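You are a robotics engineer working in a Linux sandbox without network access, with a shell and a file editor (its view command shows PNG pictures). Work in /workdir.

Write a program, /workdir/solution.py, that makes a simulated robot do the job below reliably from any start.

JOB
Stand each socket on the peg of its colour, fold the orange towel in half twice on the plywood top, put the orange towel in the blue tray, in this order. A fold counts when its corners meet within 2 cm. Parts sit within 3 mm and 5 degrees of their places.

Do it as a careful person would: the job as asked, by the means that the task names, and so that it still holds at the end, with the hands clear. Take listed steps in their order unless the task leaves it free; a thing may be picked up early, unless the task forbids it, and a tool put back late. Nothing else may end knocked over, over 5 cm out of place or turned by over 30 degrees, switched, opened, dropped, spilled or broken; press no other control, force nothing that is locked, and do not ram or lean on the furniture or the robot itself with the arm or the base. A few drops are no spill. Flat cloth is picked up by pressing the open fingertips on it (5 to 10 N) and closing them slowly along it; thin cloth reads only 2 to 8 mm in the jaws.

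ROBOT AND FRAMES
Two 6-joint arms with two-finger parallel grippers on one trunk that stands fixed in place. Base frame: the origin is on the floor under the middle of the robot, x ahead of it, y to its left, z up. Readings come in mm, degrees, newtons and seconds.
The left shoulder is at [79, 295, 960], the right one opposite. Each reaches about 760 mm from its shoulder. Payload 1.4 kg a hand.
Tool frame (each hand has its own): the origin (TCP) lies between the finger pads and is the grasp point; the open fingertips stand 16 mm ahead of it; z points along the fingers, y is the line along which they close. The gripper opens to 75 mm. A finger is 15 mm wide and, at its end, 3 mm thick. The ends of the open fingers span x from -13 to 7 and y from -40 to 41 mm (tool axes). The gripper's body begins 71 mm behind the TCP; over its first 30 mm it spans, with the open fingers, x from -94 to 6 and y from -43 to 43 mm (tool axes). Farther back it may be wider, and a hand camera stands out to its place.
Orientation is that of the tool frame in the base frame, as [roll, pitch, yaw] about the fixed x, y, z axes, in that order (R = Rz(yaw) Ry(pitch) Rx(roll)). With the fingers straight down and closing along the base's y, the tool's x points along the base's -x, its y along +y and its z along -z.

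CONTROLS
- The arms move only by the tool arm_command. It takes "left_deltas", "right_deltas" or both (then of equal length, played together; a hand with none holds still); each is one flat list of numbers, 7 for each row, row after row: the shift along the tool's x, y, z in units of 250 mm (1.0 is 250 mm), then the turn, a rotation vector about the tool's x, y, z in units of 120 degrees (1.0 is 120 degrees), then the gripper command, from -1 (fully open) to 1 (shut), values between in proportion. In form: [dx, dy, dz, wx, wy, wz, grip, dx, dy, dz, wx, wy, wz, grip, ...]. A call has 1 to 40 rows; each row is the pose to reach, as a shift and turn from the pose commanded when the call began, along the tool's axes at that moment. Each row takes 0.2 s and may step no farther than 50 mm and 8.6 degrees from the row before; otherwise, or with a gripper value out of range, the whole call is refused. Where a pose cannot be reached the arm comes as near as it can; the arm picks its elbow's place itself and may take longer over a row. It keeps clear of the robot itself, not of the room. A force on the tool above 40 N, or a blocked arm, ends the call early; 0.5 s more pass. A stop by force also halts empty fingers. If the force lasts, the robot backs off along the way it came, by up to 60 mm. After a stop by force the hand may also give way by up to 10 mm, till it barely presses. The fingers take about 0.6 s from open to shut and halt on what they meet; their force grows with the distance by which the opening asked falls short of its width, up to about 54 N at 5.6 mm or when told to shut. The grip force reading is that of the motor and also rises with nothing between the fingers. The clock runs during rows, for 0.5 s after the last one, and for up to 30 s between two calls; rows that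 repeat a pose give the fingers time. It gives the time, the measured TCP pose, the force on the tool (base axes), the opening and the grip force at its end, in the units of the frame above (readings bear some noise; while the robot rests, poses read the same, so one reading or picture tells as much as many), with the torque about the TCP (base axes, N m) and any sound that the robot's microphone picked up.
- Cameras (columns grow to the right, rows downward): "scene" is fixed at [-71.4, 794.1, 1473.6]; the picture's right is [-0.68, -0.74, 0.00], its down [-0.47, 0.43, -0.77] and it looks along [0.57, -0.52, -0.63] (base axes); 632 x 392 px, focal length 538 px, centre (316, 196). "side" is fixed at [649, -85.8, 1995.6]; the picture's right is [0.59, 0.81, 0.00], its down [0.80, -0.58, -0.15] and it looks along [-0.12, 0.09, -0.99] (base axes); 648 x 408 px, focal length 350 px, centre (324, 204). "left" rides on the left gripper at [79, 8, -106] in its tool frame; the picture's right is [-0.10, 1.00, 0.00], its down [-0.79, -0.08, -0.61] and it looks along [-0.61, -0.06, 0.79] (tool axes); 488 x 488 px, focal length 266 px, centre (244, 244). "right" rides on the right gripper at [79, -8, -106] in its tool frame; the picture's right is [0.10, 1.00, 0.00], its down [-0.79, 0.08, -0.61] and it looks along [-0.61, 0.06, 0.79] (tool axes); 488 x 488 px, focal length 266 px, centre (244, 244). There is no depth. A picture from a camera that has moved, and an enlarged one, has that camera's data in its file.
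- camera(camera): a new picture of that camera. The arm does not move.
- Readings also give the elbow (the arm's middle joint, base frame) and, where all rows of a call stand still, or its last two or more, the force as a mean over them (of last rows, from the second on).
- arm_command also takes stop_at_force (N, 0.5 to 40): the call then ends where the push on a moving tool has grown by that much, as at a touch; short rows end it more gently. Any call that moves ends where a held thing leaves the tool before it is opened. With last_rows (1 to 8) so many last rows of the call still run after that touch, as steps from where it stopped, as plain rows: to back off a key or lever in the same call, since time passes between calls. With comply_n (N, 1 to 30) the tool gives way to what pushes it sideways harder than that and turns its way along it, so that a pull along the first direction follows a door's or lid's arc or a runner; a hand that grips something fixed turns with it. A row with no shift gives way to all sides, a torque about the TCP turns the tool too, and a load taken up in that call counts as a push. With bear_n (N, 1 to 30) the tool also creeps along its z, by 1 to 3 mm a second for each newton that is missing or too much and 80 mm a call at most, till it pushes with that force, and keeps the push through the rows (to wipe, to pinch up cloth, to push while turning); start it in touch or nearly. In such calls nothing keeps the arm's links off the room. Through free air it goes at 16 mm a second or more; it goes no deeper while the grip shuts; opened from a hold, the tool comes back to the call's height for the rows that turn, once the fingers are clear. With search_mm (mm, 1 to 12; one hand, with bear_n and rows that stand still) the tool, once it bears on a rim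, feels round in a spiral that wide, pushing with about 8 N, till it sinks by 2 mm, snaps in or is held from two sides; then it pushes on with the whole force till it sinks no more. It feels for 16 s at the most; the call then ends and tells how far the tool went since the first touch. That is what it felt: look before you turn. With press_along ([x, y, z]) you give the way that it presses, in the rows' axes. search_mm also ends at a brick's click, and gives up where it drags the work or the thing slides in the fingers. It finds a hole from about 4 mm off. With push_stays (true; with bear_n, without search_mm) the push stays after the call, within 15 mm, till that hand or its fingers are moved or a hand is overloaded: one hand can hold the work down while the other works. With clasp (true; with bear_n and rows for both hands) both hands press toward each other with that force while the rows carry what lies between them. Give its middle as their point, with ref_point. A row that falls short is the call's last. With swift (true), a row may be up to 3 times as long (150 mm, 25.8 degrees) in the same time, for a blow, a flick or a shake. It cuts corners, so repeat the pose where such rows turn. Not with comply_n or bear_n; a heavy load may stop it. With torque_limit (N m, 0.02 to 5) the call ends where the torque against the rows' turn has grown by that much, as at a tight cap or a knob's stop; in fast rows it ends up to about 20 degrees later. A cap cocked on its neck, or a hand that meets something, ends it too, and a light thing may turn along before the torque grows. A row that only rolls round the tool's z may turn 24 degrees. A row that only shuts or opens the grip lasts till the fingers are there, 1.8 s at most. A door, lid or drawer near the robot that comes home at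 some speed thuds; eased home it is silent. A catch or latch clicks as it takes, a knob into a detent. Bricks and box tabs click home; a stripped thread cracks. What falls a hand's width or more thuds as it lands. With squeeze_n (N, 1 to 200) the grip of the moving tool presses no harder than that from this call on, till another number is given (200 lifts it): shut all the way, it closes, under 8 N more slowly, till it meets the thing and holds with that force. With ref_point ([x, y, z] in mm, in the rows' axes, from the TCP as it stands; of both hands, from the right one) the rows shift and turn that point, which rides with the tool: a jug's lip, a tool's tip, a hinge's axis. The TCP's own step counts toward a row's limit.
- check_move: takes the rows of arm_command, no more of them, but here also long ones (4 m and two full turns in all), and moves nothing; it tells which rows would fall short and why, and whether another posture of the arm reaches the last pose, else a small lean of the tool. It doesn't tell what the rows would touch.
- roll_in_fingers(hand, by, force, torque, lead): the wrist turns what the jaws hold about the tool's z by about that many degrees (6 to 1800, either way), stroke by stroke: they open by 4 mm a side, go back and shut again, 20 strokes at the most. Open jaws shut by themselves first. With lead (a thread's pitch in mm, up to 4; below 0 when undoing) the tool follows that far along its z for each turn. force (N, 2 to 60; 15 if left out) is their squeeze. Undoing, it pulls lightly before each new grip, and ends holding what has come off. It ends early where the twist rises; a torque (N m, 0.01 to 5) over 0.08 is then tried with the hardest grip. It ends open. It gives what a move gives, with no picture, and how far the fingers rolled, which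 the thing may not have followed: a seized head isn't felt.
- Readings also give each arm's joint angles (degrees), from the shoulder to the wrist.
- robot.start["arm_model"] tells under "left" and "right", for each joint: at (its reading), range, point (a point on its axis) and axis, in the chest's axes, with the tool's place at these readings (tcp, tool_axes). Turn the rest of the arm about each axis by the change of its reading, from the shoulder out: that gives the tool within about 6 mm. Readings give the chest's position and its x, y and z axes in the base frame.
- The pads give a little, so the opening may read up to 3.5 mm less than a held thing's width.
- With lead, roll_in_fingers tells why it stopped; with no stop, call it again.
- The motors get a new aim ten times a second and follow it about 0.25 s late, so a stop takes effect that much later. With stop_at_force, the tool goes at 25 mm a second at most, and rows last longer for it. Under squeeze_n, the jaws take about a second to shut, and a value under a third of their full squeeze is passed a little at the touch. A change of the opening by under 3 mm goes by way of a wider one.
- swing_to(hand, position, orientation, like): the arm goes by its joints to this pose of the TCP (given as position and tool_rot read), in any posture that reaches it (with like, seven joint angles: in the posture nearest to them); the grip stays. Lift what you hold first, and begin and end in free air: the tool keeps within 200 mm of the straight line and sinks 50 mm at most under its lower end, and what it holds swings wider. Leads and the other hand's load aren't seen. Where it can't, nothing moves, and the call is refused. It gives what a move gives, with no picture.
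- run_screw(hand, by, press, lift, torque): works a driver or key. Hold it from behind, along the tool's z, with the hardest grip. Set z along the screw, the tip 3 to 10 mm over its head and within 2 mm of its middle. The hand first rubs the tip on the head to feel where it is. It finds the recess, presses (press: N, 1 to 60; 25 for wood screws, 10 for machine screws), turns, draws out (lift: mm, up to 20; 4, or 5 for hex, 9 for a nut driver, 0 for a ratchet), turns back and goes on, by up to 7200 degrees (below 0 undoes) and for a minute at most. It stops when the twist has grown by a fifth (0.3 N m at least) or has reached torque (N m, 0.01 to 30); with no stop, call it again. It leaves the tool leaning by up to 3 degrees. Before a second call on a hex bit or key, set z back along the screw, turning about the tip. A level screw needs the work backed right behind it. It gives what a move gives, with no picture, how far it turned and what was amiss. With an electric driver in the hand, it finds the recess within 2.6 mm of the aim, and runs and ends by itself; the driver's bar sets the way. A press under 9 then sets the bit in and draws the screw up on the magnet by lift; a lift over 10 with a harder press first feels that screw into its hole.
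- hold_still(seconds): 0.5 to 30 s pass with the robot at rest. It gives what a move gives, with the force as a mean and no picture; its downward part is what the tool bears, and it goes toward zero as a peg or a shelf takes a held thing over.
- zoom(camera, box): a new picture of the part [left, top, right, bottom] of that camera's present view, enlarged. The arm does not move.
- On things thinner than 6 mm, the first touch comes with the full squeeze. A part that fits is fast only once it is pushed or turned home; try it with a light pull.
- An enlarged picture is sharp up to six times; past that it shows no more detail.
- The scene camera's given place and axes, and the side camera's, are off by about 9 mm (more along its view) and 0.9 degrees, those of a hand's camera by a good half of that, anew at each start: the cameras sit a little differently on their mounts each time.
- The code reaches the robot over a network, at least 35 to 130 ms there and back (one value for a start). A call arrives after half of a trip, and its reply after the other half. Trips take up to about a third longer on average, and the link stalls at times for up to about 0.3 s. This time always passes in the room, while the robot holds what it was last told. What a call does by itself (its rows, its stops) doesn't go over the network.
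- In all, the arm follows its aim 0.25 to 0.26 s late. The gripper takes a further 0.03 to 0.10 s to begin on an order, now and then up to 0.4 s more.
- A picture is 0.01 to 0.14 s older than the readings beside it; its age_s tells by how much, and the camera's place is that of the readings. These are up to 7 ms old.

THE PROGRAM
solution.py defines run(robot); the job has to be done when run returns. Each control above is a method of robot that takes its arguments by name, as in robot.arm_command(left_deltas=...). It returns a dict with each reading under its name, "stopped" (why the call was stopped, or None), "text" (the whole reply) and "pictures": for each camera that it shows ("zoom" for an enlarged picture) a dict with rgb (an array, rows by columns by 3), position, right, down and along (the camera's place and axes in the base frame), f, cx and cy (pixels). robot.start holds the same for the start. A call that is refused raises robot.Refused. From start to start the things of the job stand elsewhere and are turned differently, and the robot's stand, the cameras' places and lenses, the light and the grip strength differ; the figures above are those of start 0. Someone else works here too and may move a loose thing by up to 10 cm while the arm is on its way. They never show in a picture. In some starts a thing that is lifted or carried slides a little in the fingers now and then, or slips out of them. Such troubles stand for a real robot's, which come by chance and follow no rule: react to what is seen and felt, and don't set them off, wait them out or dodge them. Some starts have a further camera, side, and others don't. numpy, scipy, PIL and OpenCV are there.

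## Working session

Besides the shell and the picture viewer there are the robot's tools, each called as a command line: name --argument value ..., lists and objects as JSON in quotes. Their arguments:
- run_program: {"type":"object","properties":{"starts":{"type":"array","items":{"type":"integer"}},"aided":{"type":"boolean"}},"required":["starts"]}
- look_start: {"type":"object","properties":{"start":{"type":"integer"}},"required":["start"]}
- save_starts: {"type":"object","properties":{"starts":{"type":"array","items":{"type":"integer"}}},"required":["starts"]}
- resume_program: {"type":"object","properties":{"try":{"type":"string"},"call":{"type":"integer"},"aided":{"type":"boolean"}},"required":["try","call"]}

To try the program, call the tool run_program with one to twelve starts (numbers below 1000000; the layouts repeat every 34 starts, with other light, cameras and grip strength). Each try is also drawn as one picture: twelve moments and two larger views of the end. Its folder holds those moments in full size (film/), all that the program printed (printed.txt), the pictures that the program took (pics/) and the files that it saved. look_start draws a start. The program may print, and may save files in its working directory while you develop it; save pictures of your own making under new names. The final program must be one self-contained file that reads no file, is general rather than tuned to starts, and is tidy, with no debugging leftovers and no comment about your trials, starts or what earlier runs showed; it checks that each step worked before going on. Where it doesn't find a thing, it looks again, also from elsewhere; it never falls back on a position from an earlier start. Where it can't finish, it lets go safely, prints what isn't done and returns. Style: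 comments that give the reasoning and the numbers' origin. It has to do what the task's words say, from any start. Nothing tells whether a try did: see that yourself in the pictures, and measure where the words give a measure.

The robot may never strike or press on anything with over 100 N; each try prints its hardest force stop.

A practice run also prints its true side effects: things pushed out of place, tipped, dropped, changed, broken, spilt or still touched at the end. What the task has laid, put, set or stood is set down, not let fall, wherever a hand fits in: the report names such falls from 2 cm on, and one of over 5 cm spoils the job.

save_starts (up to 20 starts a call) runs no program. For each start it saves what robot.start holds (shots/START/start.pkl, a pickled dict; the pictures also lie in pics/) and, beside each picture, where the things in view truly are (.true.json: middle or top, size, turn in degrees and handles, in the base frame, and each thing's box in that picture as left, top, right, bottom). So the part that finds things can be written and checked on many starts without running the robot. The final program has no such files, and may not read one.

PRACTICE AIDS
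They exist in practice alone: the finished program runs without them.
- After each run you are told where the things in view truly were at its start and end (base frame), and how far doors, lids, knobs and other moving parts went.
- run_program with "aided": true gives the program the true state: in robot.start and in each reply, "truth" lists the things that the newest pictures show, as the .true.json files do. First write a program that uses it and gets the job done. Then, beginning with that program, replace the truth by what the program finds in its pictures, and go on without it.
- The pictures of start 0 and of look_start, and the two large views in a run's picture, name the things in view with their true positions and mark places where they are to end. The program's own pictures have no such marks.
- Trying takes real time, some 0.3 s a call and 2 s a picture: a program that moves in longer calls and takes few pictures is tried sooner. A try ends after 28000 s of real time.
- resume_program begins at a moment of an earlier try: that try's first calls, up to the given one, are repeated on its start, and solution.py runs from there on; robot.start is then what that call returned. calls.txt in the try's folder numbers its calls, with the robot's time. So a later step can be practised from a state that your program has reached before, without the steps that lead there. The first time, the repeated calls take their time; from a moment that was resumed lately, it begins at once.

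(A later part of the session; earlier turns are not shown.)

```bash
cd /workdir && cat src/i_towel.py && cat dev/z2.py && cat dev/zz.sh dev/final.sh dev/mk.sh
```

```text
# ---------------------------------------------------------------- folding the towel

LAYER = 1.0             # mm that a layer of the towel reads in the jaws; a pleat has two
FIRST_SPAN = 42         # the fingers' opening for pinching up one layer,
SECOND_SPAN = 50        # and two, which need more cloth to buckle
ON_WOOD = 5             # how far outside the edge the outer finger is set: twice the aim's error


def facing_in(arm, heading):
    """Tool axes for the first fold: closing along `heading`, the wrists leaning apart."""
    return hand_axes(heading - 90 * arm.side, 10)


class Towel:
    """Folds the towel away from the robot, then to the left, and draws it into the tray."""

    def __init__(self, rig, middle):
        self.rig, self.middle = rig, middle
        self.sides = self.whole = None  # near, right, far and left side: as last seen, and unfolded

    def outline_of(self, guess, mask_of, z, offsets):
        """Look straight along the table at a thing, and again if it was not in the middle."""
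        rig, arm = self.rig, self.rig.right
        arm.grip = grip_for(75)
        for _ in range(3):
            swing = -bearing(guess - arm.base)
            views = [rig.look_at(arm, guess + offset * X, 340 + abs(offset), 0, swing, above=22)
                     for offset in offsets]
            outline = footprint(views, mask_of, z)[0]
            if outline is None or length(middle_of(outline) - guess) < 35:
                break
            guess = middle_of(outline)
        return outline

    def survey(self, offsets=(0,)):
        """The towel's corners: near left, near right, far right, far left."""
        outline = self.outline_of(self.middle, cloth_mask, TABLE + 2, offsets)
        if outline is None:
            guess = find_roughly(self.rig, self.rig.right, cloth_mask, TOWEL_AREA / 4, "towel")
            outline = self.outline_of(guess, cloth_mask, TABLE + 2, offsets)
        if outline is None:
            raise Trouble("the towel is out of the hand camera's sight")
        self.middle, corners = middle_of(outline), quadrangle(outline)
        corners = np.roll(corners, -np.argmax(corners @ (Y - X)), 0)
        self.sides = length(corners - np.roll(corners, -1, 0))
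        note('towel', self.sides.round())  #D
        return corners

    def confirm(self, shares, slack):
        """Check that the sides have shrunk to these shares of the whole towel's."""
        for offsets in (0,), (40,), (-40,):
            corners = self.survey(offsets)
            if (abs(self.sides - np.tile(shares, 2) * self.whole) < np.tile(slack, 2)).all():
                return corners
        raise Trouble("the towel's corners do not meet")

    def glide(self, hands, forward, way, step):
        """Move fingertips, {arm: (spot, axes)}, through (mm forward of the spot, mm high)."""
        return self.rig.follow({arm: [tip_pose(arm, at_height(spot + ahead * forward, TABLE + height), axes)
                                      for ahead, height in way] for arm, (spot, axes) in hands.items()}, step)

    def carry(self, hands, forward, way, step):
        """Glide with the cloth. A pleat that settles in the jaws stops a call, so then go on."""
        for _ in range(3):
            stopped = self.glide(hands, forward, way, step)
            if min(arm.width for arm in hands) < LAYER / 2:
                raise Trouble("the towel has slipped from the fingers")
            if not stopped:
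                return
            done = min((tip_of(arm) - spot) @ forward for arm, (spot, _) in hands.items())
            way = [point for point in way[:-1] if point[0] > done] + [way[-1]]
        raise Trouble(stopped)

    def release(self, arm, opening):
        self.rig.open_to({arm: opening}, 4)
        self.glide({arm: (tip_of(arm), arm.pose()[1])}, X, [(0, 85)], 15)

    def fold_over(self, hands, corners, forward, arc, pile=0, doubt=0):
        """Lay the held edge on the opposite one, which lies `pile` mm thick.

        Each hand aims by the corner under it as its own camera shows it, so its errors
        cancel. Of a corner's shift, the share `doubt` is put down to the camera, up to
        10 mm. The pleat is opened short of the edge, and the rear finger unrolls it.
        """
        across = np.cross(Z, forward)
        seen = {}
        for way in arc, [(-40, 40 + pile)], [(-75, 80)]:
            self.carry(hands, forward, way, 15)
            for arm in set(hands) - set(seen):
                outward = unit(forward + np.sign((corners[arm] - hands[arm][0]) @ across) * across)
                corner = corner_near(self.rig.look(arm), corners[arm], outward, 60)
                note('  far', arm.name, arm.width, None if corner is None else corner - corners[arm])  #D
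                if corner is not None:
                    seen[arm] = corner - np.clip((corner - corners[arm]) * doubt, -10, 10)
            if len(seen) == len(hands):
                break
        else:
            raise Trouble("the towel's far corners cannot be made out")
        hands = {arm: (spot + seen[arm] - corners[arm], axes) for arm, (spot, axes) in hands.items()}
        corners.update(seen)
        self.carry(hands, forward, [(-12, 28 + pile), (0, 8 + pile)], 9)
        note('  laid', *[tip_of(arm) - at_height(h[0], TABLE) for arm, h in hands.items()]); tw('laid')  #D
        self.rig.open_to({arm: 26 for arm in hands}, 2)
        self.glide(hands, forward, [(50, 8 + pile)], 10)
        self.glide(hands, forward, [(55, 40), (30, 100)], 20)

    def pinch_near_corner(self, arm, guess, ahead, axes):
        """Pinch the near edge, one finger on the wood. Gives the corner as this hand's
        camera places it and the pinch's distance from it along the edge, or None.

        A pleat leaves a crease, so it is made away from the corner where the arms have room.
        """
        outward = arm.side * np.cross(Z, ahead)
        for inset, newtons in (55, 6), (35, 8), (20, 10):
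            corner = corner_near(self.rig.look(arm), guess, unit(outward - ahead))
            if corner is not None:
                tip = corner + (FIRST_SPAN / 2 - ON_WOOD) * ahead - inset * outward
                if pinch(self.rig, arm, tip, axes, FIRST_SPAN, newtons) > 1.5 * LAYER:
                    return corner, inset
                self.release(arm, FIRST_SPAN)
                guess = corner
            self.glide({arm: (guess - (2 * inset - 60) * outward, axes)}, ahead, [(10, 105)], 25)
        return None

    def take_near_edge(self):
        """Lift the near edge in both hands. Gives the edge's least x, and for each hand how
        far off its camera saw the corner and how far from the corner it holds."""
        rig = self.rig
        for _ in range(3):
            corners = self.survey((70, -70))
            ahead = unit(corners[2] + corners[3] - corners[0] - corners[1])
            hands, holds = {}, {}
            for arm, corner in zip(rig.arms, corners):
                arm.grip = grip_for(FIRST_SPAN)
                hands[arm] = corner - 25 * arm.side * np.cross(Z, ahead), facing_in(arm, bearing(ahead))
            self.glide(hands, ahead, [(15, 75)], 35)
            for arm, guess in zip(rig.arms, corners):
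                held = self.pinch_near_corner(arm, guess, ahead, hands[arm][1])
                if not held:
                    break
                holds[arm] = held[0] - guess, held[1]
            else:
                self.carry({arm: (tip_of(arm), hands[arm][1]) for arm in hands}, ahead, [(0, 20)], 10)
                return corners[:, 0].min(), holds
            for arm in holds:           # the towel may have been moved, so begin anew
                self.release(arm, FIRST_SPAN)
            rig.rest(rig.left)
        raise Trouble("the hands get no hold of the towel")

    def first_fold(self):
        rig = self.rig
        near, holds = self.take_near_edge()
        self.whole = self.sides
        # Drawing the towel in smooths it, squares it to the table and brings it within reach.
        far = np.array([max(near + 150, 445), self.middle[1] + 5, TABLE + 1])
        hands, far_corners = {}, {}
        for arm, (camera_off, inset) in holds.items():
            far_corners[arm] = far + camera_off + arm.side * (self.whole[0] / 2 + 1) * Y
            # The top layer goes 3 mm to the left: where it overhangs the right edge, the
            # next pinch would catch little of the layer below.
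            lay = [ON_WOOD + 1 - FIRST_SPAN, 3 - (inset - 2) * arm.side, 0]
            hands[arm] = far_corners[arm] + lay, facing_in(arm, 0)
        self.carry(hands, X, [(-180, 135)], 15)
        self.fold_over(hands, far_corners, X, [(-121, 125), (-39, 60)])
        rig.rest(rig.left)
        self.middle = at_height(sum(far_corners.values()) / 2 - self.whole[1] / 4 * X, TABLE)
        gaps('fold1', ((0, 3), (1, 2)))  #D
        return self.confirm((1, .5), (35, 16))

    def lies_at(self, corner, left):
        """Whether there is still cloth on the table just inside this far right corner."""
        view, ahead = self.rig.look(self.rig.right), np.cross(left, Z)
        points = [corner + a * left - b * ahead for a in (15, 25, 35) for b in (10, 18, 26)]
        note('  left behind', view.sample(cloth_mask(view).astype(np.float32), view.project(points)).mean())  #D
        return view.sample(cloth_mask(view).astype(np.float32), view.project(points)).mean() > .5

    def take_right_edge(self, corners):
        """Lift both layers of the right edge. Gives the hand, the far corner and the way left.

        A finger on the cloth would drag the top layer alone. So the hand is tilted by
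        4 degrees, the two layers' height over its span. It then bears on the outer finger,
        which pushes both edges up against the inner one.
        """
        rig, arm = self.rig, self.rig.right
        for inset, drift in (90, 0), (75, 20), (100, 25):       # a drift pushes the edges farther
            left = unit(corners[0] + corners[3] - corners[1] - corners[2])
            ahead = np.cross(left, Z)
            axes, arm.grip = hand_axes(bearing(ahead), 0), grip_for(SECOND_SPAN)
            self.glide({arm: (corners[2] + 10 * left, axes)}, ahead, [(10 + drift, 85)], 35)
            corner = corner_near(rig.look(arm), corners[2], unit(ahead - left))
            note('  corner', None if corner is None else corner - corners[2])  #D
            if corner is not None:
                tip = corner + (SECOND_SPAN / 2 - ON_WOOD - 1) * left - inset * ahead
                thickness = pinch(rig, arm, tip, turn(4 * ahead) @ axes, SECOND_SPAN, 7, drift * left)
                hand = {arm: (tip_of(arm), axes)}
                if thickness > 1.5 * LAYER:
                    self.glide(hand, left, [(0, 20), (15, 35)], 10)
                    self.glide(hand, left, [(60, 85)], 15)
                    note('  w', arm.width); tw('lifted')  #D
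                    if arm.width > LAYER and not self.lies_at(corner, left):
                        return hand, corner, left
                # Lay back what was lifted, and stroke the pleat out toward the edge.
                self.glide(hand, left, [(15, 25), (5, 10)], 10)
                rig.open_to({arm: 18}, 2)
                self.glide({arm: (corner - inset * ahead, axes)}, left, [(-10, 8), (-10, 85)], 10)
                gaps('missed', ((0, 3), (1, 2)))  #D
            corners = self.survey()
        raise Trouble("the hand gets no hold of both layers")

    def second_fold(self, corners):
        arm = self.rig.right
        hand, corner, left = self.take_right_edge(corners)
        (spot, axes), ahead = hand[arm], np.cross(left, Z)
        target = {arm: corner + (self.whole[0] - 4) * left}
        # The pleat unrolls by 35 mm; the rest of the span went into pushing the edges inward.
        hand = {arm: (target[arm] + ((spot - corner) @ ahead + 1) * ahead - 35 * left, axes)}
        # This corner lies 19 cm ahead of the camera, so an error in its height shows mainly in x.
        self.fold_over(hand, target, left, [(-147, 100), (-62, 65)], pile=5, doubt=(.9, .2, 0))
        self.middle = at_height(target[arm] - self.whole[1] / 4 * ahead - self.whole[0] / 4 * left, TABLE)
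        gaps('fold2', ((0, 3), (1, 3), (2, 3)))  #D
        self.confirm((.5, .5), (20, 30))

    def find_tray(self, guess):
        """The tray's middle, its axes (x across, y toward the robot's left) and half sizes."""
        outline = self.outline_of(guess, tray_mask, TABLE + TRAY_RIM, (50, -50))
        if outline is None:
            raise Trouble("the tray is out of the hand camera's sight")
        centre, _, yaw = cv2.minAreaRect(outline[:, :2].astype(np.float32))
        axes = turn(wrap(yaw, 90) * Z)
        note('tray', at_height(centre, TABLE) - ttray()[0], np.ptp(outline @ axes, axis=0), wrap(yaw - ttray()[1], 90))  #D
        return at_height(centre, TABLE), axes, np.ptp(outline @ axes, axis=0)[:2] / 2

    def take_folded_edge(self, corners, tray):
        """Grip all layers at the second fold. Gives the hand's axes relative to the towel."""
        rig, arm = self.rig, self.rig.right
        for attempt in range(4):
            edge, ahead = (corners[1] + corners[2]) / 2, unit(corners[2] - corners[1])
            left = np.cross(Z, ahead)
            if attempt < 2 and outside(tray, edge) > 40:
                body = edge + np.array([a * ahead - b * left for a in (-20, 40, 100) for b in (90, 150)])
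                note('room', outside(tray, body).min())  #D
                thickness = scoop(rig, arm, edge, left, 64 if outside(tray, body).min() > 0 else 40)
                hold = hand_axes(0, 0)
            else:
                thickness = pinch(rig, arm, edge + 7 * left, hand_axes(bearing(ahead) + 90, 0), 55, 7)
                hold = hand_axes(90, 0)
            if thickness > (1.5 if attempt else 2.5) * LAYER:
                return ahead, hold
            self.release(arm, 45)
            corners = self.survey()
        raise Trouble("the hand gets no hold of the folded towel")

    def draw_in(self, corners, tray):
        """Draw the towel over the tray's rim by its folded edge. Lifted clear, it would hang
        and tuck its layers under when set down."""
        arm, (centre, frame, _) = self.rig.right, tray
        ahead, hold = self.take_folded_edge(corners, tray)
        spot, inlet = tip_of(arm), -frame[:, 1]
        gaps('pinched', ((0, 3), (1, 3), (2, 3)))  #D
        # At a far tray, the near side of it spares the hand some of its lean.
        away = at_height(centre + 62 * inlet - arm.base, 0)
        hand = {arm: (centre - np.clip((length(away) - 520) / 5, 0, 25) * unit(away), frame @ hold)}
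        try:
            self.carry({arm: (spot, turn(bearing(ahead) * Z) @ hold)}, np.cross(ahead, Z), [(0, 30), (15, 60)], 15)
            self.carry(hand, inlet, [(np.clip((spot - centre) @ inlet + 60, -170, -50), 60), (-40, 60)], 15)
            gaps('rim', ((0, 3), (1, 3), (2, 3)))  #D
            self.carry(hand, inlet, [(35, 45), (65, 18)], 12)
            note('  w', arm.width)  #D
        except Trouble as trouble:      # it can be taken up again where it lies
            print(f"Setback: {trouble}.")
        self.middle = at_height(tip_of(arm) - 70 * inlet, TABLE)
        self.rig.open_to({arm: 40}, 2)
        self.glide({arm: (tip_of(arm), frame @ hold)}, -X, [(0, 40), (25, 100)], 15)

    def to_tray(self):
        rig = self.rig
        rig.rest(rig.right)
        guess = find_roughly(rig, rig.right, tray_mask, TRAY_AREA, "tray")
        for tries_left in 3, 2, 1, 0:
            tray = self.find_tray(guess)
            guess, corners = tray[0], self.survey()
            gaps('end', ((0, 3), (1, 3), (2, 3))); note('inside', outside(tray, corners))  #D
            if outside(tray, corners).max() < 5:        # a raised edge seems to lie farther out
                break
            if not tries_left:
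                raise Trouble("the towel does not lie wholly in the tray")
            self.draw_in(corners, tray)
        self.confirm((.5, .5), (20, 30))


def outside(tray, points):
    """How far points lie outside the tray's rim; below zero inside it."""
    centre, axes, half = tray
    return (abs((points - centre) @ axes)[..., :2] - half).max(-1)


P4=((0,3),(1,3),(2,3))
def scoop(rig, arm, edge, inward, tilt):
    depth=VAR['depth'].pop(0)
    along = np.cross(inward, Z)
    axes, opening = turn(tilt * along) @ hand_axes(bearing(along), 0), 50
    tip = at_height(edge - 12 * inward, TABLE) + (opening / 2 + 2) * axes[:, 1]
    arm.grip = grip_for(opening)
    rig.move(arm, *tip_pose(arm, tip + 70 * Z, axes))
    if not touch_down(rig, arm, tip, axes, opening):
        return 0
    rig.press(arm, 2)
    place, axes = arm.pose(); f0=arm.force
    rig.follow({arm: [(place - depth*Z + reach * inward, axes) for reach in (0, 36)]}, 5, False)
    p1,f1=arm.pose()[0],arm.force; rig.look(arm,edge+10*inward,2)
    openings = np.linspace(opening, 0, 9)[[*range(1, 9), 8, 8]]
    rig.send({arm: [arm.aim] * len(openings)}, grips=[grip_for(mm) for mm in openings])
    rig.open_to({arm: 0}, 2); w=arm.width; rig.look(arm,edge+10*inward,2)
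    note('SC',depth,f0,p1-place,f1,'drop',(arm.pose()[0]-p1)[2],'W',w)
    if w<2.5 and VAR['back']:
        p,A=arm.pose(); rig.move(arm,p-VAR['back']*inward,A,6); rig.look(arm,edge+10*inward,2); gaps('back',P4); return 0
    return w
def run(robot):
    rig=resume(robot); arm=rig.right; quiet(); print(VAR)
    try:
        c=own(); t=Towel(rig,at_height(SPY.tr['orange towel']['centre'],TABLE)); t.whole=np.array([368,316,368,316])
        t.to_tray()
    finally: dump()
#!/bin/bash
# zz.sh body.py "VAR dict"
cd /workdir; python dev/mkres.py $1 042_start293 042_start298 029_start245 025_start229; echo "VAR=dict($2)" >> dev/_res.py; bash dev/mk.sh _res.py >/dev/null
#!/bin/bash
cd /workdir; cat src/[a-y]_*.py | grep -v '#D$' > solution.py; python3 -m py_compile solution.py; grep -nE "VAR|note\(|gaps\(|tw\(|SPY|#D|open\(" solution.py; wc solution.py; date
#!/bin/bash
# usage: mk.sh experiment.py
cd /workdir; cat src/[a-y]_*.py dev/dbg.py dev/$1 > solution.py; python3 -m py_compile solution.py; date
```

View /workdir/view/a.png

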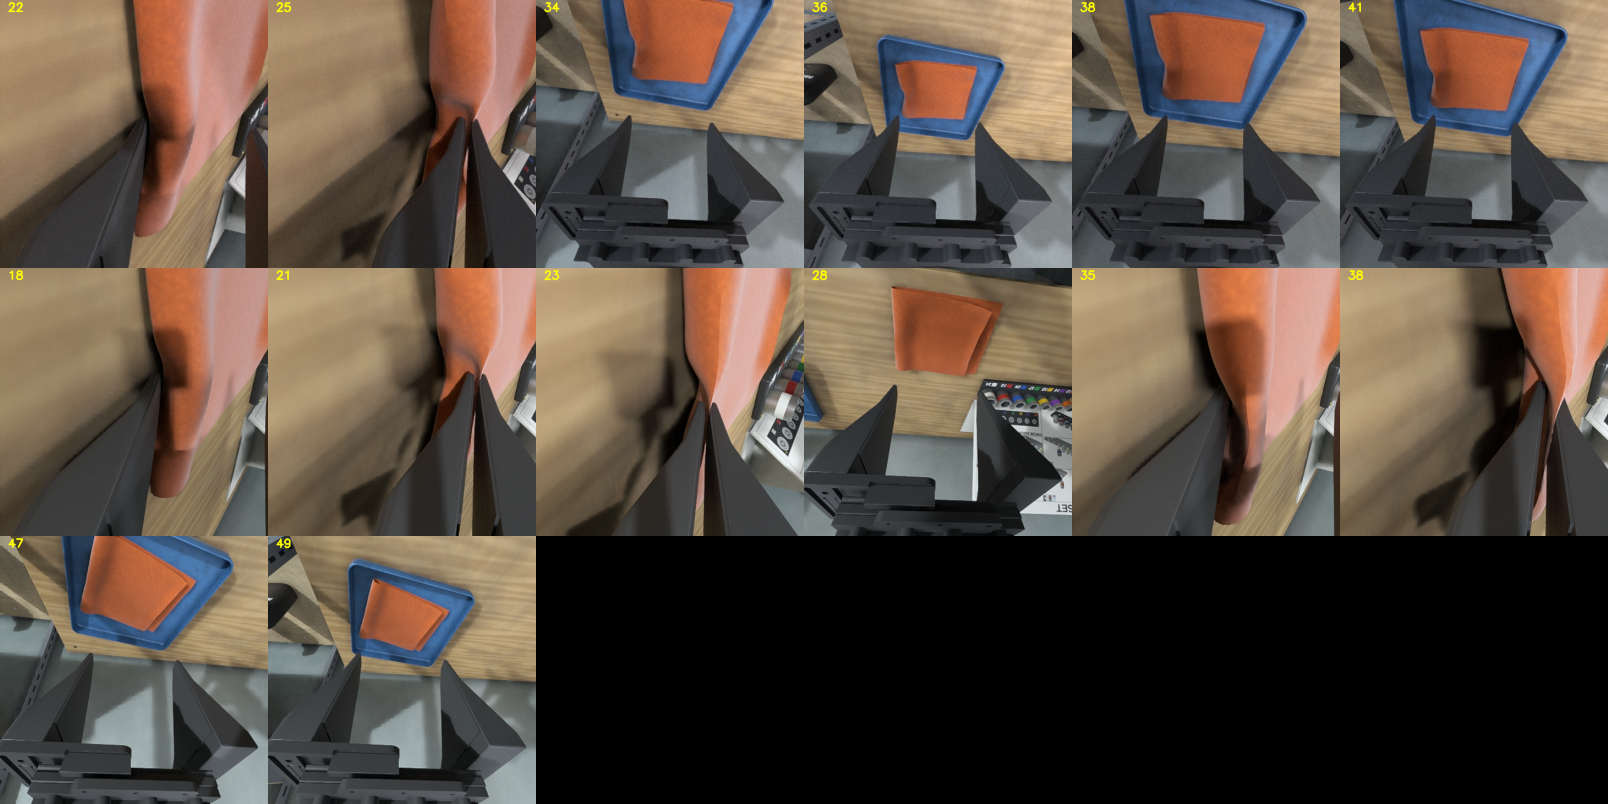

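```bash
cd /workdir && cat src/a_head.py src/b_arm.py src/e_rig.py
```

```text
"""Stand seven sockets on their pegs, fold a towel in half twice and lay it in a tray.

The arms are soft and their readings are off by degrees, so each arm first calibrates itself
with its hand camera, and every grasp and placement is aimed from a fresh, close picture.
Lengths are in mm and angles in degrees, in the base frame unless a comment says otherwise.
"""
import cv2
import numpy as np
from scipy.spatial.transform import Rotation

# The sizes and colours of the things, as measured in calibrated hand camera pictures.
TABLE = 735.0                           # height of the plywood top
COLOURS = ("orange", "purple", "yellow", "green", "blue", "red", "white")   # in the rail's order
# Hue, its spread and the least saturation of the labels and bands.
HUE = {"orange": (22, 8, .62), "purple": (280, 28, .33), "yellow": (46, 9, .62),
       "green": (125, 40, .3), "blue": (223, 20, .33), "red": (2, 10, .55)}
BAND_TINT = np.array([-54, 65, -86, -151, 112, -4])     # direction of band / steel in log colour
RADIUS = np.array([10.9, 10.9, 11.4, 12.2, 13.6, 15.3, 16.7])               # of each socket
HEIGHT = 38.0                           # of every socket
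BAND = (16.0, 28.3)                     # the coloured band's edges over the socket's foot
RAIL_TOP = TABLE + 12.3
PEG_TOP = RAIL_TOP + 15
# In the rail's frame, which starts at the middle peg: its outline, pegs and square labels.
RAIL_MIDDLE, RAIL_HALF = np.array([-10, -7.5]), np.array([30, 132.5])
PEG_Y = np.array([106.8, 72.6, 37.0, 0.0, -38.4, -78.2, -119.4])
LABEL_FROM_PEG = np.array([-30.5, 8.0])
LABEL_HALF = 6.1
TOWEL_AREA = 370 * 320
TRAY_AREA = 270 * 260
TRAY_RIM = 30                           # height over the table

X, Y, Z = np.eye(3)


class Trouble(Exception):
    """A step cannot be finished."""


def unit(v):
    return v / (np.linalg.norm(v, axis=-1, keepdims=True) + 1e-12)


def length(v):
    return np.linalg.norm(v, axis=-1)


def turn(vector):
    """Rotation matrix of a rotation vector in degrees."""
    return cv2.Rodrigues(np.radians(np.asarray(vector, float)))[0]


def turn_vector(matrix):
    return Rotation.from_matrix(matrix).as_rotvec(degrees=True)


def bearing(v):
    return np.degrees(np.arctan2(v[1], v[0]))


def wrap(angle, period=360):
    return (angle + period / 2) % period - period / 2


def at_height(point, z):
    return np.array([point[0], point[1], z], float)


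def heading_of(axes):
    return wrap(bearing(axes[:, 1]) - 90)


def hand_axes(heading, lean, roll=0):
    """Tool axes: fingers down, leaning forward along `heading`, rolled about themselves."""
    return turn(heading * Z) @ turn((180 - lean) * Y) @ turn(roll * Z)


# ---------------------------------------------------------------- one arm

JOINTS = [0, 1, 3, 4, 5, 6]             # the third of the seven readings is a dummy
# Degrees per joint. FRICTION is how far a moving joint trails its command (a first guess,
# learnt on the way); PLAY is how far the link then trails the motor's reading.
FRICTION = np.array([.2, .85, .65, .7, .52, .45])
PLAY = np.array([.14, 0, 0, 0, .06, .06])
SAG = np.array([0, .0014, 0, 0, 0, 0])  # degrees per mm of reach: the shoulder bends unread
STIFFNESS = np.array([1.4, 1.4, 1.4, .6, .18, .18])     # N m per degree off the aim
TIP = np.array([4, 0, 16.])             # between the fingers' ends, in the tool's frame


class Arm:
    """Kinematics of one arm, with what is known of its errors and its friction."""

    def __init__(self, start, name):
        self.name, self.side = name, 1 if name == "left" else -1
        model, chest = start["arm_model"][name], np.array(start["chest position"])
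        self.zero, self.limits, points, axes = (
            np.array(model[key])[JOINTS] for key in ("at", "range", "point", "axis"))
        self.points, self.axes = points + chest, unit(axes)
        self.base = self.points[0]
        self.tcp = np.array(model["tcp"]) + chest
        self.tool = Rotation.from_matrix(np.array(model["tool_axes"]).T).as_matrix()
        picture = start["pictures"][name]
        self.lens = self.tool.T @ (picture["position"] - self.tcp)
        self.lens_axes = self.tool.T @ np.array([picture[k] for k in ("right", "down", "along")]).T
        self.set_errors(np.zeros(13))
        self.friction = FRICTION.copy()
        self.way = np.zeros(6)          # from -1 to 1: against which side friction holds
        self.grip = -1.0
        self.read(start)
        self.aim = self.joints.copy()

    def read(self, reply):
        """Take in a reply. The joints come from the tool's pose, which has more digits."""
        axes = Rotation.from_euler("xyz", reply[self.name + "_tool_rot"], degrees=True).as_matrix()
        rough = np.array(reply[self.name + "_joint angles"])[JOINTS]
        self.joints = self.solve(np.array(reply[self.name + "_position"]), axes, rough, -3)[0]
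        self.width = reply[self.name + "_gripper_width"]
        self.force = np.array(reply[self.name + "_ft_force"])

    def forward(self, joints):
        """Tool place, tool axes and Jacobian (mm and degrees per degree) of an ideal arm."""
        rotation, shift, points, axes = np.eye(3), np.zeros(3), [], []
        for point, axis, angle in zip(self.points, self.axes, joints - self.zero):
            points.append(rotation @ point + shift)
            axes.append(rotation @ axis)
            rotation = rotation @ turn(axis * angle)
            shift = points[-1] - rotation @ point
        place, axes = rotation @ self.tcp + shift, np.array(axes)
        return place, rotation @ self.tool, np.vstack([np.radians(np.cross(axes, place - points)).T, axes.T])

    def solve(self, place, axes, joints, margin=0):
        """Joints of an ideal arm for this pose, and whether they reach it."""
        weight = np.array([1, 1, 1, 4, 4, 4])           # a degree counts like 4 mm
        for _ in range(25):
            here, frame, jacobian = self.forward(joints)
            error = np.r_[place - here, turn_vector(axes @ frame.T)] * weight
            if abs(error).max() < .02:
                return joints, True
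            jacobian *= weight[:, None]
            step = np.linalg.solve(jacobian.T @ jacobian + .01 * np.eye(6), jacobian.T @ error)
            joints = np.clip(joints + step * min(1, 25 / abs(step).max()),
                             self.limits[:, 0] + margin, self.limits[:, 1] - margin)
        return joints, False

    def set_errors(self, errors):
        """Six joint offsets, the camera's shift and turn on its mount, and a height offset.

        The readings are right about the tool's place in the start posture, however askew
        the wrist is, so what the offsets would add there is taken off everywhere.
        """
        self.errors = errors
        self.shift = self.tcp - self.forward(self.zero + errors[:6])[0] + errors[12] * Z
        # A wrist that is bent farther than it reads, or may be, has that much less way to go.
        self.top = self.limits[:, 1] - np.eye(6)[3] * (max(errors[3] - 3, 0) if errors.any() else 6)

    def true_pose(self, joints, way):
        place, axes, _ = self.forward(joints + self.bend(self.forward(joints)[0]) - PLAY * way)
        return place + self.shift, axes

    def bend(self, place):
        """True joint angles less their readings."""
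        return self.errors[:6] + SAG * (length((place - self.base)[:2]) - 400)

    def joints_for(self, place, axes, near=None, margin=1):
        """The readings at which the tool truly has this pose, and whether it can."""
        bend = self.bend(place)
        if near is None:
            near = np.array([-self.side * bearing(place - self.base), 35, 85, 40, 90, 0])
        joints, reached = self.solve(place - self.shift, axes, near + bend, -8)
        within = np.clip(joints - bend, self.limits[:, 0] + margin, self.top - margin)
        return within, reached and np.allclose(within, joints - bend) and within[2] > 7 * margin

    def reaches(self, place, axes, margin=5):
        return self.joints_for(place, axes, margin=margin)[1]

    def pose(self):
        """Where the tool truly is."""
        return self.true_pose(self.joints, self.way)

    def mount(self):
        return self.lens + self.errors[6:9], turn(self.errors[9:12]) @ self.lens_axes

    def camera(self, joints, way):
        (place, axes), (lens, lens_axes) = self.true_pose(joints, way), self.mount()
        return place + axes @ lens, axes @ lens_axes


def tip_pose(arm, tip, axes):
    """The pose with the fingertips at `tip`, leaning outward as far as the reach demands."""
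    hinge = np.cross(unit(at_height(tip - arm.base, 0)), Z)
    for margin in 5, 3:
        for lean in range(0, 41, 3):    # any more would bring the camera down to the tray's rim
            leaning = turn(lean * hinge) @ axes
            if arm.reaches(tip - leaning @ TIP, leaning, margin):
                return tip - leaning @ TIP, leaning
    raise Trouble(f"the {arm.name} arm does not reach far enough")


def tip_of(arm):
    place, axes = arm.pose()
    return place + axes @ TIP


# ---------------------------------------------------------------- moving and looking

def between(first, second, share):
    """The pose this share of the way from one pose to another."""
    return (first[0] + share * (second[0] - first[0]),
            turn(share * turn_vector(second[1] @ first[1].T)) @ first[1])


def steps_between(first, second, mm, degrees):
    return int(max(length(second[0] - first[0]) / mm,
                   length(turn_vector(second[1] @ first[1].T)) / degrees)) + 1


def gentle(tracks):
    """The same joint tracks, {arm: rows}, slowed so that the soft arm is not left swinging:
    no more than 4.5 degrees a row in shoulder and elbow, and eased in and out."""
    strides = np.max([abs(np.diff(track, axis=0))[:, :3].max(1) for track in tracks.values()], 0)
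    clock = np.r_[0, np.cumsum(np.maximum(strides / 4.5, 1))]
    times = np.linspace(0, clock[-1], int(clock[-1] + 1.9))
    times = np.sort(np.r_[times, np.array([1 / 3, clock[-1] - 1 / 3])[strides[[0, -1]] > 1.5]])
    return {arm: np.transpose([np.interp(times, clock, angles) for angles in np.transpose(track)])
            for arm, track in tracks.items()}


def as_deltas(origin, rows):
    """Rows of (place, axes, grip) in arm_command's form, from the commanded pose `origin`."""
    start, frame = origin[:2]
    return [float(value) for place, axes, grip in rows for value in
            (*frame.T @ (place - start) / 250, *turn_vector(frame.T @ axes) / 120, grip)]


def grip_for(opening):
    return float(np.clip(1 - 2 * opening / 75, -1, 1))


class Rig:
    """The robot, commanded in true poses."""

    def __init__(self, robot):
        self.robot = robot
        self.left, self.right = self.arms = [Arm(robot.start, name) for name in ("left", "right")]
        self.fixed = [name for name in ("scene", "side") if name in robot.start["pictures"]]

    def send(self, aims, grips=None, **options):
        """Play lists of joint aims, {arm: aims}, of equal length. Gives why it stopped, or None."""
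        poses = {arm: [arm.forward(arm.aim)] for arm in aims}
        for number, row in enumerate(zip(*aims.values())):
            ends = {arm: (poses[arm][-1], arm.forward(aim)[:2]) for arm, aim in zip(aims, row)}
            count = max(steps_between(*pair, 48, 8.2) for pair in ends.values())    # a row's limits
            for arm, pair in ends.items():
                arm.grip = grips[number] if grips else arm.grip
                poses[arm] += [(*between(*pair, (k + 1) / count), arm.grip) for k in range(count)]
        for first in range(0, len(poses[arm]) - 1, 40):
            deltas = {}
            for arm, chain in poses.items():
                origin, *rows = chain[first:first + 41]
                deltas[arm.name + "_deltas"] = as_deltas(origin, rows)
            reply = self.robot.arm_command(**deltas, **options)
            for arm in self.arms:
                arm.read(reply)
            if reply["stopped"]:
                break
        for arm in self.arms:           # a stop resets the command of both arms
            arm.aim = arm.joints if reply["stopped"] else aims.get(arm, [arm.aim])[-1]
        return reply["stopped"]

    def follow(self, paths, step=35, free=True):
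        """Move through lists of true poses, {arm: poses}, at `step` mm a row.

        Each joint's aim leads by its friction. After a move through `free` air, what is
        left over corrects that figure, and the next move starts from where the arm is.
        """
        tracks = {arm: [arm.joints - PLAY * arm.way] for arm in paths}
        last = {arm: arm.pose() for arm in paths}
        for row in zip(*paths.values()):
            count = max(steps_between(last[arm], pose, step, min(6.5, step / 2.5))
                        for arm, pose in zip(paths, row))
            for arm, pose in zip(paths, row):
                for k in range(count):          # the joints bridge what is out of reach on the way
                    place, axes = between(last[arm], pose, (k + 1) / count)
                    joints = arm.joints_for(place, axes, tracks[arm][-1])[0]
                    near = length(arm.true_pose(joints, 0)[0] - place) < 20
                    tracks[arm].append(joints if near else tracks[arm][-1])
                if not near:
                    raise Trouble(f"the {arm.name} arm does not reach far enough")
                last[arm] = pose
        return self.play(gentle(tracks), free)

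    def play(self, tracks, free):
        aims, before = {arm: [] for arm in tracks}, {arm: arm.way for arm in tracks}
        for arm, track in tracks.items():
            for earlier, joints in zip(track, track[1:]):
                arm.way = np.clip(arm.way + (joints - earlier) / .05, -1, 1)
                aims[arm].append(joints + (arm.friction + PLAY) * arm.way)
        stopped = self.send(aims)
        if free and not stopped:
            for arm, track in tracks.items():
                short = np.clip(track[-1] + PLAY * arm.way - arm.joints, -.6, .6)
                arm.friction = np.clip(arm.friction + .08 * short * (arm.way - before[arm]),
                                       .4 * FRICTION, 1.7 * FRICTION)
                off = arm.joints + arm.friction * arm.way - arm.aim
                arm.aim = arm.aim + off - np.clip(.35 * off, -.2, .2)   # that part is chance
        return stopped

    def move(self, arm, place, axes, step=35, free=True):
        return self.follow({arm: [(place, axes)]}, step, free)

    def settle(self, arm, place, axes, within):
        """Bring the tool to `within` mm of a pose, ready to go straight down from it.

        Friction is only predictable in a joint that has just moved. So every joint steps
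        back a little and runs up to its angle from the side that it will go on from.
        """
        goal = arm.joints_for(place, axes, arm.joints)[0]
        onward = arm.joints_for(place - 10 * Z, axes, goal)[0] - goal
        back = goal - np.where(onward < -.02, -1, 1) * [.3, .5, .5, .6, .5, .5]
        for _ in range(3):
            track = [arm.joints - PLAY * arm.way, back, back, (back + goal) / 2, goal]
            if self.play({arm: track}, True) or length((arm.pose()[0] - place) * [1, 1, .5]) < within:
                return

    def can_reach(self, arm, place, axes):
        """Whether the joints reach this pose and the robot's own body leaves room for it."""
        joints, reached = arm.joints_for(place, axes, margin=5)
        deltas = as_deltas(arm.forward(arm.aim), [(*arm.forward(joints)[:2], arm.grip)])
        return reached and "fall short" not in self.robot.check_move(**{arm.name + "_deltas": deltas})["text"]

    def press(self, arm, newtons):
        """Bear down where the tool stands.

        A deeper aim would make the soft wrist skid. Instead each joint is aimed off by
        just the angle at which its spring gives its share of the force.
        """
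        torque = -newtons * np.degrees(arm.forward(arm.joints)[2][2]) / 1000
        arm.way = np.clip(torque / STIFFNESS / arm.friction, -1, 1)
        aim = arm.joints + torque / STIFFNESS + arm.friction * arm.way
        self.send({arm: [(arm.aim + aim) / 2, aim, aim]})

    def open_to(self, openings, rows=3, **options):
        """Set the fingers, {arm: mm}, and leave the arms' aims as they are."""
        for arm, opening in openings.items():
            arm.grip = grip_for(opening)
        return self.send({arm: [arm.aim] * rows for arm in openings}, **options)

    def picture(self, arm, at, zoom):
        if at is None:
            return self.robot.camera(camera=arm.name)["pictures"][arm.name]
        whole = View(self.robot.start["pictures"][arm.name], arm)
        half = whole.size / 2 / zoom
        middle = np.clip(whole.project(at), half, whole.size - half)
        box = [int(round(edge)) for edge in (*middle - half, *middle + half)]
        return self.robot.zoom(camera=arm.name, box=box)["pictures"]["zoom"]

    def look(self, arm, at=None, zoom=1):
        """A hand camera's view, enlarged round the point `at` if one is given. A camera
        that is not where the last reading put it is still swinging, so it looks again."""
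        for _ in range(3):
            picture, (place, axes, _) = self.picture(arm, at, zoom), arm.forward(arm.joints)
            if length(place + axes @ arm.lens - picture["position"]) < 1.2:
                break
            note('swinging', length(place + axes @ arm.lens - picture["position"]))  #D
            arm.read(self.robot.hold_still(seconds=.7))
        return View(picture, arm)

    def rest_pose(self, arm):
        """High over the table's front, on the arm's own side, clear of everything."""
        return at_height(arm.base + 220 * X + 30 * arm.side * Y, TABLE + 235), hand_axes(0, 15)

    def rest(self, *arms):
        self.follow({arm: [self.rest_pose(arm)] for arm in arms})

    def view_pose(self, arm, target, distance, lean, swing=0, roll=0, above=24):
        """A pose that shows `target` so many degrees above the picture's middle, clear of
        the fingers. A hand that leans more reaches farther, so it leans as it must."""
        lens, lens_axes = arm.mount()
        sight = lens_axes @ turn(above * X) @ Z
        for nearer in (1, .85, .7):
            for more in (0, 5, 10, -5, 15, -10, 20, 25, 30, 40):
                axes = hand_axes(bearing(target - arm.base) + swing, lean + more, roll)
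                place = target - axes @ (lens + nearer * distance * sight)
                if place[0] > 200 and place[2] > TABLE + 85 and arm.reaches(place, axes):
                    return place, axes
        return self.rest_pose(arm)

    def look_at(self, arm, target, distance, lean, swing=0, roll=0, above=24, zoom=1):
        self.move(arm, *self.view_pose(arm, target, distance, lean, swing, roll, above))
        return self.look(arm, target if zoom > 1 else None, zoom)


# ---------------------------------------------------------------- calibration

# How large Arm.errors tend to be. The hand's 2 to 6 degrees arise in the wrist.
ERROR_SPREAD = np.array([.3, .3, .3, 2.5, 1.5, 3.5, 7, 4, 7, .35, .35, .35, 3])


def calibrate(arm, tips, sightings, rail=None):
    """Fit the arm's errors so that all its views agree on what lies on the table.

    `tips` is a view with its fingertip pixels, which tie the camera to the fingers.
    `sightings` are (view, {name: pixel}); a name is ("label", k) on the rail, or
    (kind, k, z) for a point of unknown place at the height z. Gives the rail and the
    typical misfit in standard deviations.
    """
    casts = {}
    for view, seen in sightings:
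        for name in seen:
            if name[0] != "label":
                casts.setdefault(name, []).append(view.cast(seen[name], name[2])[:2])
    x = np.r_[arm.errors, rail.pose if rail else np.zeros(3),
              np.ravel([np.median(points, 0) for points in casts.values()])]

    def unpack(v):
        arm.set_errors(v[:13])
        places = {name: at_height(xy, name[2]) for name, xy in zip(casts, v[16:].reshape(-1, 2))}
        return {**places, **{("label", k): p for k, p in enumerate(Rail(v[13:16]).labels)}}

    def misfit(view, seen, places, nudge=0):
        pose = arm.camera(view.joints + nudge, view.way)
        return (view.project([places[name] for name in seen], pose) - list(seen.values())).ravel()

    # Besides 0.5 px on each point, each view has about 0.12 degrees of chance in each joint.
    weights, places = [], unpack(x)
    for view, seen in sightings:
        chance = np.array([misfit(view, seen, places, .12 * e) - misfit(view, seen, places) for e in np.eye(6)])
        values, vectors = np.linalg.eigh(chance.T @ chance + .25 * np.eye(2 * len(seen)))
        weights.append(vectors / np.sqrt(values) @ vectors.T)

    def residuals(v):
        places = unpack(v)
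        return np.concatenate([w @ misfit(*s, places) for w, s in zip(weights, sightings)] + [
            (tips[0].project(FINGERTIPS, arm.mount()) - tips[1]).ravel() * 400 / tips[0].f])
    for scale in (100, 8, 4):           # ever less say for outliers, such as a point that was moved
        x = robust_fit(residuals, x, lambda v: v[:13] / ERROR_SPREAD / scale, scale, 3)
    return Rail(x[13:16]), np.percentile(abs(residuals(x)), 85)
```

```bash
cd /workdir && cat src/d_towelview.py src/y_main.py dev/dbg.py dev/mkres.py dev/sh.py; bash dev/zz.sh z2.py "depth=[3,3,3,3],back=0"
```

```text
# ---------------------------------------------------------------- towel, tray and fingers in pictures

def cloth_mask(view):
    """Under every light the towel's hue stays below 22 degrees and the wood's above 28."""
    hue, saturation, value = cv2.split(view.hsv)
    return (abs(hue - 15) < 10) & (saturation > .25) & (saturation * value > .13)


def wood_mask(view):
    hue, saturation, value = cv2.split(view.hsv)
    return (abs(hue - 40) < 15) & (saturation > .15) & (saturation * value > .04)


def tray_mask(view):
    hue, saturation, value = cv2.split(view.hsv)
    return (abs(hue - 211) < 13) & (saturation > .38) & (saturation * value > .08)


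def largest_patch(mask):
    mask = cv2.morphologyEx(mask.astype(np.uint8), cv2.MORPH_OPEN, np.ones((3, 3)))
    outlines = cv2.findContours(mask, cv2.RETR_EXTERNAL, cv2.CHAIN_APPROX_NONE)[0]
    return max(outlines, key=cv2.contourArea)[:, 0].astype(float) if outlines else None


def footprint(views, mask_of, z):
    """The outline of the largest patch that the views show on the level z, and its area.

    The views are laid out on a 2 mm grid that covers what the arms can reach.
    """
    cells = np.stack(np.meshgrid(np.arange(150., 900, 2), np.arange(-850., 850, 2), [z]), -1)[:, :, 0]
    covered = False
    for view in views:
        pixels = view.project(cells)
        covered = covered | view.shows(pixels) & (view.sample(mask_of(view).astype(np.float32), pixels) > .5)
    outline = largest_patch(covered)
    if outline is None:
        return None, 0
    return cells[tuple(outline.astype(int).T[::-1])], 4 * cv2.contourArea(outline.astype(np.float32))


def middle_of(points):
    return at_height(cv2.minAreaRect(points[:, :2].astype(np.float32))[0], TABLE)


def quadrangle(points):
    """The four points that span the largest area, counter-clockwise."""
    hull = cv2.convexHull(points[:, :2].astype(np.float32))[:, 0].astype(float)
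    box = cv2.boxPoints(cv2.minAreaRect(hull.astype(np.float32))).astype(float)
    corners = sorted(box, key=lambda p: bearing(p - box.mean(0)))
    for k in list(range(4)) * 3:
        chord = corners[(k + 1) % 4] - corners[k - 1]
        corners[k] = hull[np.argmax(hull @ [chord[1], -chord[0]])]
    return np.array([at_height(corner, points[0, 2]) for corner in corners])


CLOTH = np.array([.45, -.8, .35], np.float32)           # high on the towel, near zero on wood


def corner_pixels(view):
    """Corners of the flat towel: where two straight edges with wood outside meet squarely."""
    outline = largest_patch(cloth_mask(view))
    if outline is None:
        return []
    polygon = cv2.approxPolyDP(outline.astype(np.float32), 3, True)[:, 0]
    corners, wood, found = view.cast(polygon, TABLE + 1), wood_mask(view).astype(np.float32), []
    for k, corner in enumerate(corners):
        sides = corners[[(k + 1) % len(corners), k - 1]] - corner
        ways = unit(sides)
        if abs(ways[0] @ ways[1]) > .35 or length(sides).min() < 25:
            continue
        lines = []
        for side, way, inward in zip(sides, ways, ways[::-1]):
            points = corner + np.outer(np.linspace(5, min(70, length(side) - 3), 24), way)
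            pixels, normals, good = view.edges(points, way, -inward, CLOTH, 5)
            good &= view.sample(wood, pixels + 3.5 * normals) > .5
            if good.sum() >= 14:
                dx, dy, x, y = cv2.fitLine(pixels[good].astype(np.float32), cv2.DIST_L1, 0, .01, .01).ravel()
                line = np.array([dy, -dx, dx * y - dy * x])
                if (abs(pixels[good] @ line[:2] + line[2]) < .8).sum() >= 13:
                    lines.append(line)
        if len(lines) == 2:
            crossing = np.cross(*lines)
            found.append(crossing[:2] / crossing[2])
    return found


def corner_near(view, guess, outward, reach=50):
    """The towel's farthest point along `outward` within `reach` of `guess`, or None if
    neither wood nor the tray lies beyond that point, so that a finger may hide the rest."""
    outline = largest_patch(cloth_mask(view))
    if outline is None:
        return None
    places = view.cast(outline, guess[2])
    places = places[length(places - guess) < reach]
    if len(places) < 30:
        return None
    corner = places[np.argmax(places @ outward)]
    around = view.project([corner + 7 * turn(angle * Z) @ outward for angle in range(-90, 91, 20)])
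    bare = (wood_mask(view) | tray_mask(view)).astype(np.float32)
    bare = cv2.morphologyEx(bare, cv2.MORPH_CLOSE, np.ones((7, 7)))
    return corner if view.sample(bare, around).mean() > .75 and view.shows(view.project(corner)) else None


FINGERTIPS = np.array([[5.5, -39.3, 15.5], [5.5, 39.3, 15.5]])


def fingertip_pixels(view):
    """The two open fingertips as seen against the towel, or None."""
    place, axes = view.arm.true_pose(view.joints, view.way)
    warmth, per_mm, found = view.rgb[..., 0] - view.rgb[..., 2], view.f / 145, []
    grid = np.stack(np.meshgrid(np.arange(-13, 13, .15), np.arange(-13, 16, .15)), -1)
    for guess in view.project(place + FINGERTIPS @ axes.T):
        pixels = guess + grid * per_mm
        patch = view.sample(warmth, pixels, cv2.INTER_CUBIC)
        behind = np.percentile(patch, 70)
        outline = largest_patch(patch < behind / 2)
        if behind < 35 or outline is None:
            return None
        top = outline[:, 1].min()
        tip = outline[outline[:, 1] < top + 8, 0]
        if top < 3 or outline[:, 1].max() < len(grid) - 2 or np.ptp(tip) > 45:
            return None
        found.append(pixels[int(top), int(round(tip.mean()))])
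    return np.array(found)


# ---------------------------------------------------------------- the job

def withdraw(rig):
    """Lower any cloth that is still held, let go of it, and take both hands clear."""
    holding = [arm for arm in rig.arms if arm.grip == grip_for(0)]
    if holding:
        rig.follow({arm: [(arm.pose()[0] - max(tip_of(arm)[2] - TABLE - TRAY_RIM, 0) * Z, arm.pose()[1])]
                    for arm in holding}, 10, False)
        rig.open_to({arm: 45 for arm in holding}, 4)
    for arm in rig.arms:
        place, axes = arm.pose()
        rig.follow({arm: [(at_height(place, max(place[2], TABLE + 110)), axes), rig.rest_pose(arm)]})


def run(robot):
    rig = Rig(robot)
    undone = ["the sockets on their pegs", "the first fold", "the second fold", "the towel in the tray"]
    try:
        rig.rest(*rig.arms)
        Sockets(rig, rig.left, get_ready(rig, rig.left)[0]).run()
        undone.pop(0)
        rig.rest(rig.left)
        towel = Towel(rig, get_ready(rig, rig.right)[1])
        corners = towel.first_fold()
        undone.pop(0)
        towel.second_fold(corners)
        undone.pop(0)
        towel.to_tray()
        print("The job is done.")
    except Exception as trouble:        # whatever it was, the hands still have to let go
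        print(f"Stopped: {trouble}. Not done: {', '.join(undone)}.")
    try:
        withdraw(rig)
    except (Trouble, robot.Refused) as trouble:
        print(f"The hands may not be clear: {trouble}.")
import pickle
LOG=[]; CALLS=[]
class Spy:
    def __init__(s,robot): s.r=robot; s.start=robot.start; s.Refused=robot.Refused; s.last=robot.start; s.n=0; s.tr={}; s.note(robot.start)
    def note(s,r):
        for t in r.get('truth') or []: s.tr[t['name']]=t
    def __getattr__(s,k):
        def f(**kw):
            r=getattr(s.r,k)(**kw); s.n+=1; s.note(r)
            if 't' in r: s.last=r
            CALLS.append((s.n,k,kw,{a:b for a,b in r.items() if a not in('pictures','truth')}))
            if r.get('stopped'): print('  [%d %s]'%(s.n,r['stopped'][11:].replace('; the commanded pose is now the measured one','')))
            return r
        return f
_vi=View.__init__
def _init(self,picture,arm=None):
    _vi(self,picture,arm)
    if not any(picture is p for p in SPY.start['pictures'].values()):
        LOG.append(dict(n=SPY.n,picture=picture,place=self.place,axes=self.axes,arm=arm and arm.name,joints=arm and arm.joints.copy(),way=arm and arm.way.copy(),errors=arm and arm.errors.copy(),width=arm and arm.width,pose=arm and arm.pose(),truth=dict(SPY.tr)))
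View.__init__=_init
np.set_printoptions(precision=1,suppress=True,linewidth=200)
def spy(robot):
    global SPY
    SPY=Spy(robot); return SPY
def dump(): pickle.dump((SPY.start,LOG),open('log.pkl','wb')); pickle.dump(CALLS,open('calls.pkl','wb'))
def snap(at,half=120,cam='scene'):
    v=View(SPY.start['pictures'][cam]); u=v.project(np.array(at,float)); h=half*v.f/length(v.place-at)
    hh=np.array([h*1.6,h]); u=np.clip(u,hh,v.size-hh)
    View(SPY.zoom(camera=cam,box=[int(x) for x in (*(u-hh),*(u+hh))])['pictures']['zoom'])
def own():
    SPY.hold_still(seconds=0.5); t=SPY.tr['orange towel']; return np.array(t['own_corners'])
def tw(tag):
    c=own(); t=SPY.tr['orange towel']; print(SPY.n,tag,c.astype(int).tolist(),t.get('lies_open'),t.get('top_z'),{k:v for k,v in t.items() if k not in('name','centre','corners','own_corners','lies_open','top_z','box')}); return c
def note(*a): print(SPY.n,*[round(float(x),2) if isinstance(x,(float,np.floating)) else x for x in a])
def tsock(k):
    t=SPY.tr.get(COLOURS[k]+' banded socket'); return np.array(t['centre'])-19*Z if t else np.zeros(3)
_spy=spy
def spy(robot):
    global TRAIL
    s=_spy(robot); t=s.tr.get('plywood top'); TRAIL=np.array([t['top'][0]-26,t['top'][1]+342,0]) if t else np.zeros(3)
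    return s
def tw(tag):
    if 'orange towel' in SPY.tr: c=own(); print(SPY.n,tag,c.astype(int).tolist(),SPY.tr['orange towel'].get('top_z'))
def gaps(tag,pairs):
    if 'orange towel' in SPY.tr:
        c=own(); t=SPY.tr['orange towel']; print(SPY.n,'GAP',tag,*[(c[a]-c[b]).astype(int) for a,b in pairs],c[3].astype(int),t.get('lies_open'),t.get('top_z'))
def ttray():
    t=SPY.tr.get('blue tray'); return (np.array(t.get('top') or t['centre']),t['yaw']) if t else (np.zeros(3),0)
def quiet():
    import sys,builtins
    f=open('out.txt','w'); p=builtins.print
    globals()['print']=lambda *a,**k:p(*a,file=f,flush=True,**k)
def layout():
    return int(np.argmin(length(np.array([[354, 391, 580, -20], [438, 337, 630, 30], [388, 375, 630, 30], [325, 280, 530, -20], [489, 423, 630, 30], [442, 241, 580, -20], [476, 207, 630, -70], [367, 231, 580, -120], [468, 206, 580, -20], [365, 467, 530, 80], [400, 396, 580, -20], [264, 437, 480, 30], [371, 387, 580, -20], [316, 132, 530, -120], [444, 333, 580, -70], [375, 100, 580, -70], [403, 542, 530, -20], [473, 525, 580, 30], [429, 282, 530, 30], [301, 406, 480, -20], [276, 151, 480, -20], [457, 336, 580, 30], [360, 418, 530, -70], [321, 343, 530, 30], [402, 138, 580, -70], [402, 518, 480, 30], [466, 400, 580, -70], [468, 282, 630, -70], [432, 196, 580, -120], [321, 479, 480, -20], [518, 356, 630, -70], [445, 84, 580, -120], [349, 224, 530, -20], [352, 437, 580, 30]])-[*SPY.tr['orange banded socket']['centre'][:2],*SPY.tr['plywood top']['top'][:2]])))
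def lay_down(S,index,heading,flip):
    # practice only: put a socket on its side
    rig,arm=S.rig,S.arm; foot=S.loose[index]; a,b=(-20,40) if flip else (38,-22)
    for h in sorted(range(-90,91,15),key=abs):
        if S.has_room(index,foot+28*Z,hand_axes(h,a)):
            spot,h2=S.free_place(index,heading,[b]); A,B=hand_axes(h,a),hand_axes(h2,b)
            S.shift_fallen(index,(foot+28*Z,A),(spot+(RADIUS[index]*.87+1)*Z+B@A.T@(28*Z),B)); return
    note('cannot lay',index)
# embeds the calibration of earlier tries, for resumed experiments: mkres.py body.py run...
import sys,pickle,base64,numpy as np
S=[]
for d in sys.argv[2:]:
    start,L=pickle.load(open(f'/workdir/runs/{d}/log.pkl','rb'))
    for p in start['pictures'].values(): p['rgb']=p['rgb'].shape
    S.append((start,{l['arm']:l['errors'] for l in L if l['arm']})); del L
open('/workdir/dev/_res.py','w').write(f'''
import base64
STATES=pickle.loads(base64.b64decode({base64.b64encode(pickle.dumps(S))!r}))
def resume(robot):
    now=robot.start; f=np.array(robot.camera(camera='scene')['pictures']['scene']['position'])
    start,errors=min(STATES,key=lambda s:length(s[0]['pictures']['scene']['position']-f))
    for p in start['pictures'].values(): p['rgb']=np.zeros(p['rgb'],np.uint8)
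    s=spy(robot); s.start=start; s.note(start); rig=Rig(s); r=s.hold_still(seconds=.5)
    for a in rig.arms:
        a.set_errors(errors[a.name]); a.read(r); a.aim=a.joints.copy(); a.grip=1. if a.width<15 else grip_for(a.width)
    return rig
'''+open('/workdir/dev/'+sys.argv[1]).read())
# usage: sh.py cols scale run:sel ...   (sel: python slice/list on the logged views)
exec(open('/workdir/dev/lib.py').read())
import sys
ims=[]
for a in sys.argv[3:]:
    d,sel=a.split('=')
    L=pickle.load(open(glob.glob(f'/workdir/runs/{d}/log.pkl')[0],'rb'))[1]
    if sel[0]=='n':
        lo,hi=map(int,sel[1:].split('-')); L=[l for l in L if lo<=l['n']<=hi]
    else: L=[L[i] for i in eval(f'np.r_[{sel}]')]
    for l in L:
        im=np.ascontiguousarray(l['picture']['rgb'][:,:,::-1]); 
        if im.shape[1]>488: im=cv2.resize(im,None,fx=488/im.shape[1],fy=488/im.shape[1],interpolation=cv2.INTER_AREA)
        cv2.putText(im,f"{d[4:]} {l['n']}",(3,20),0,.7,(0,255,255),2); ims.append(im)
tile(ims,int(sys.argv[1]),sc=float(sys.argv[2]))
```

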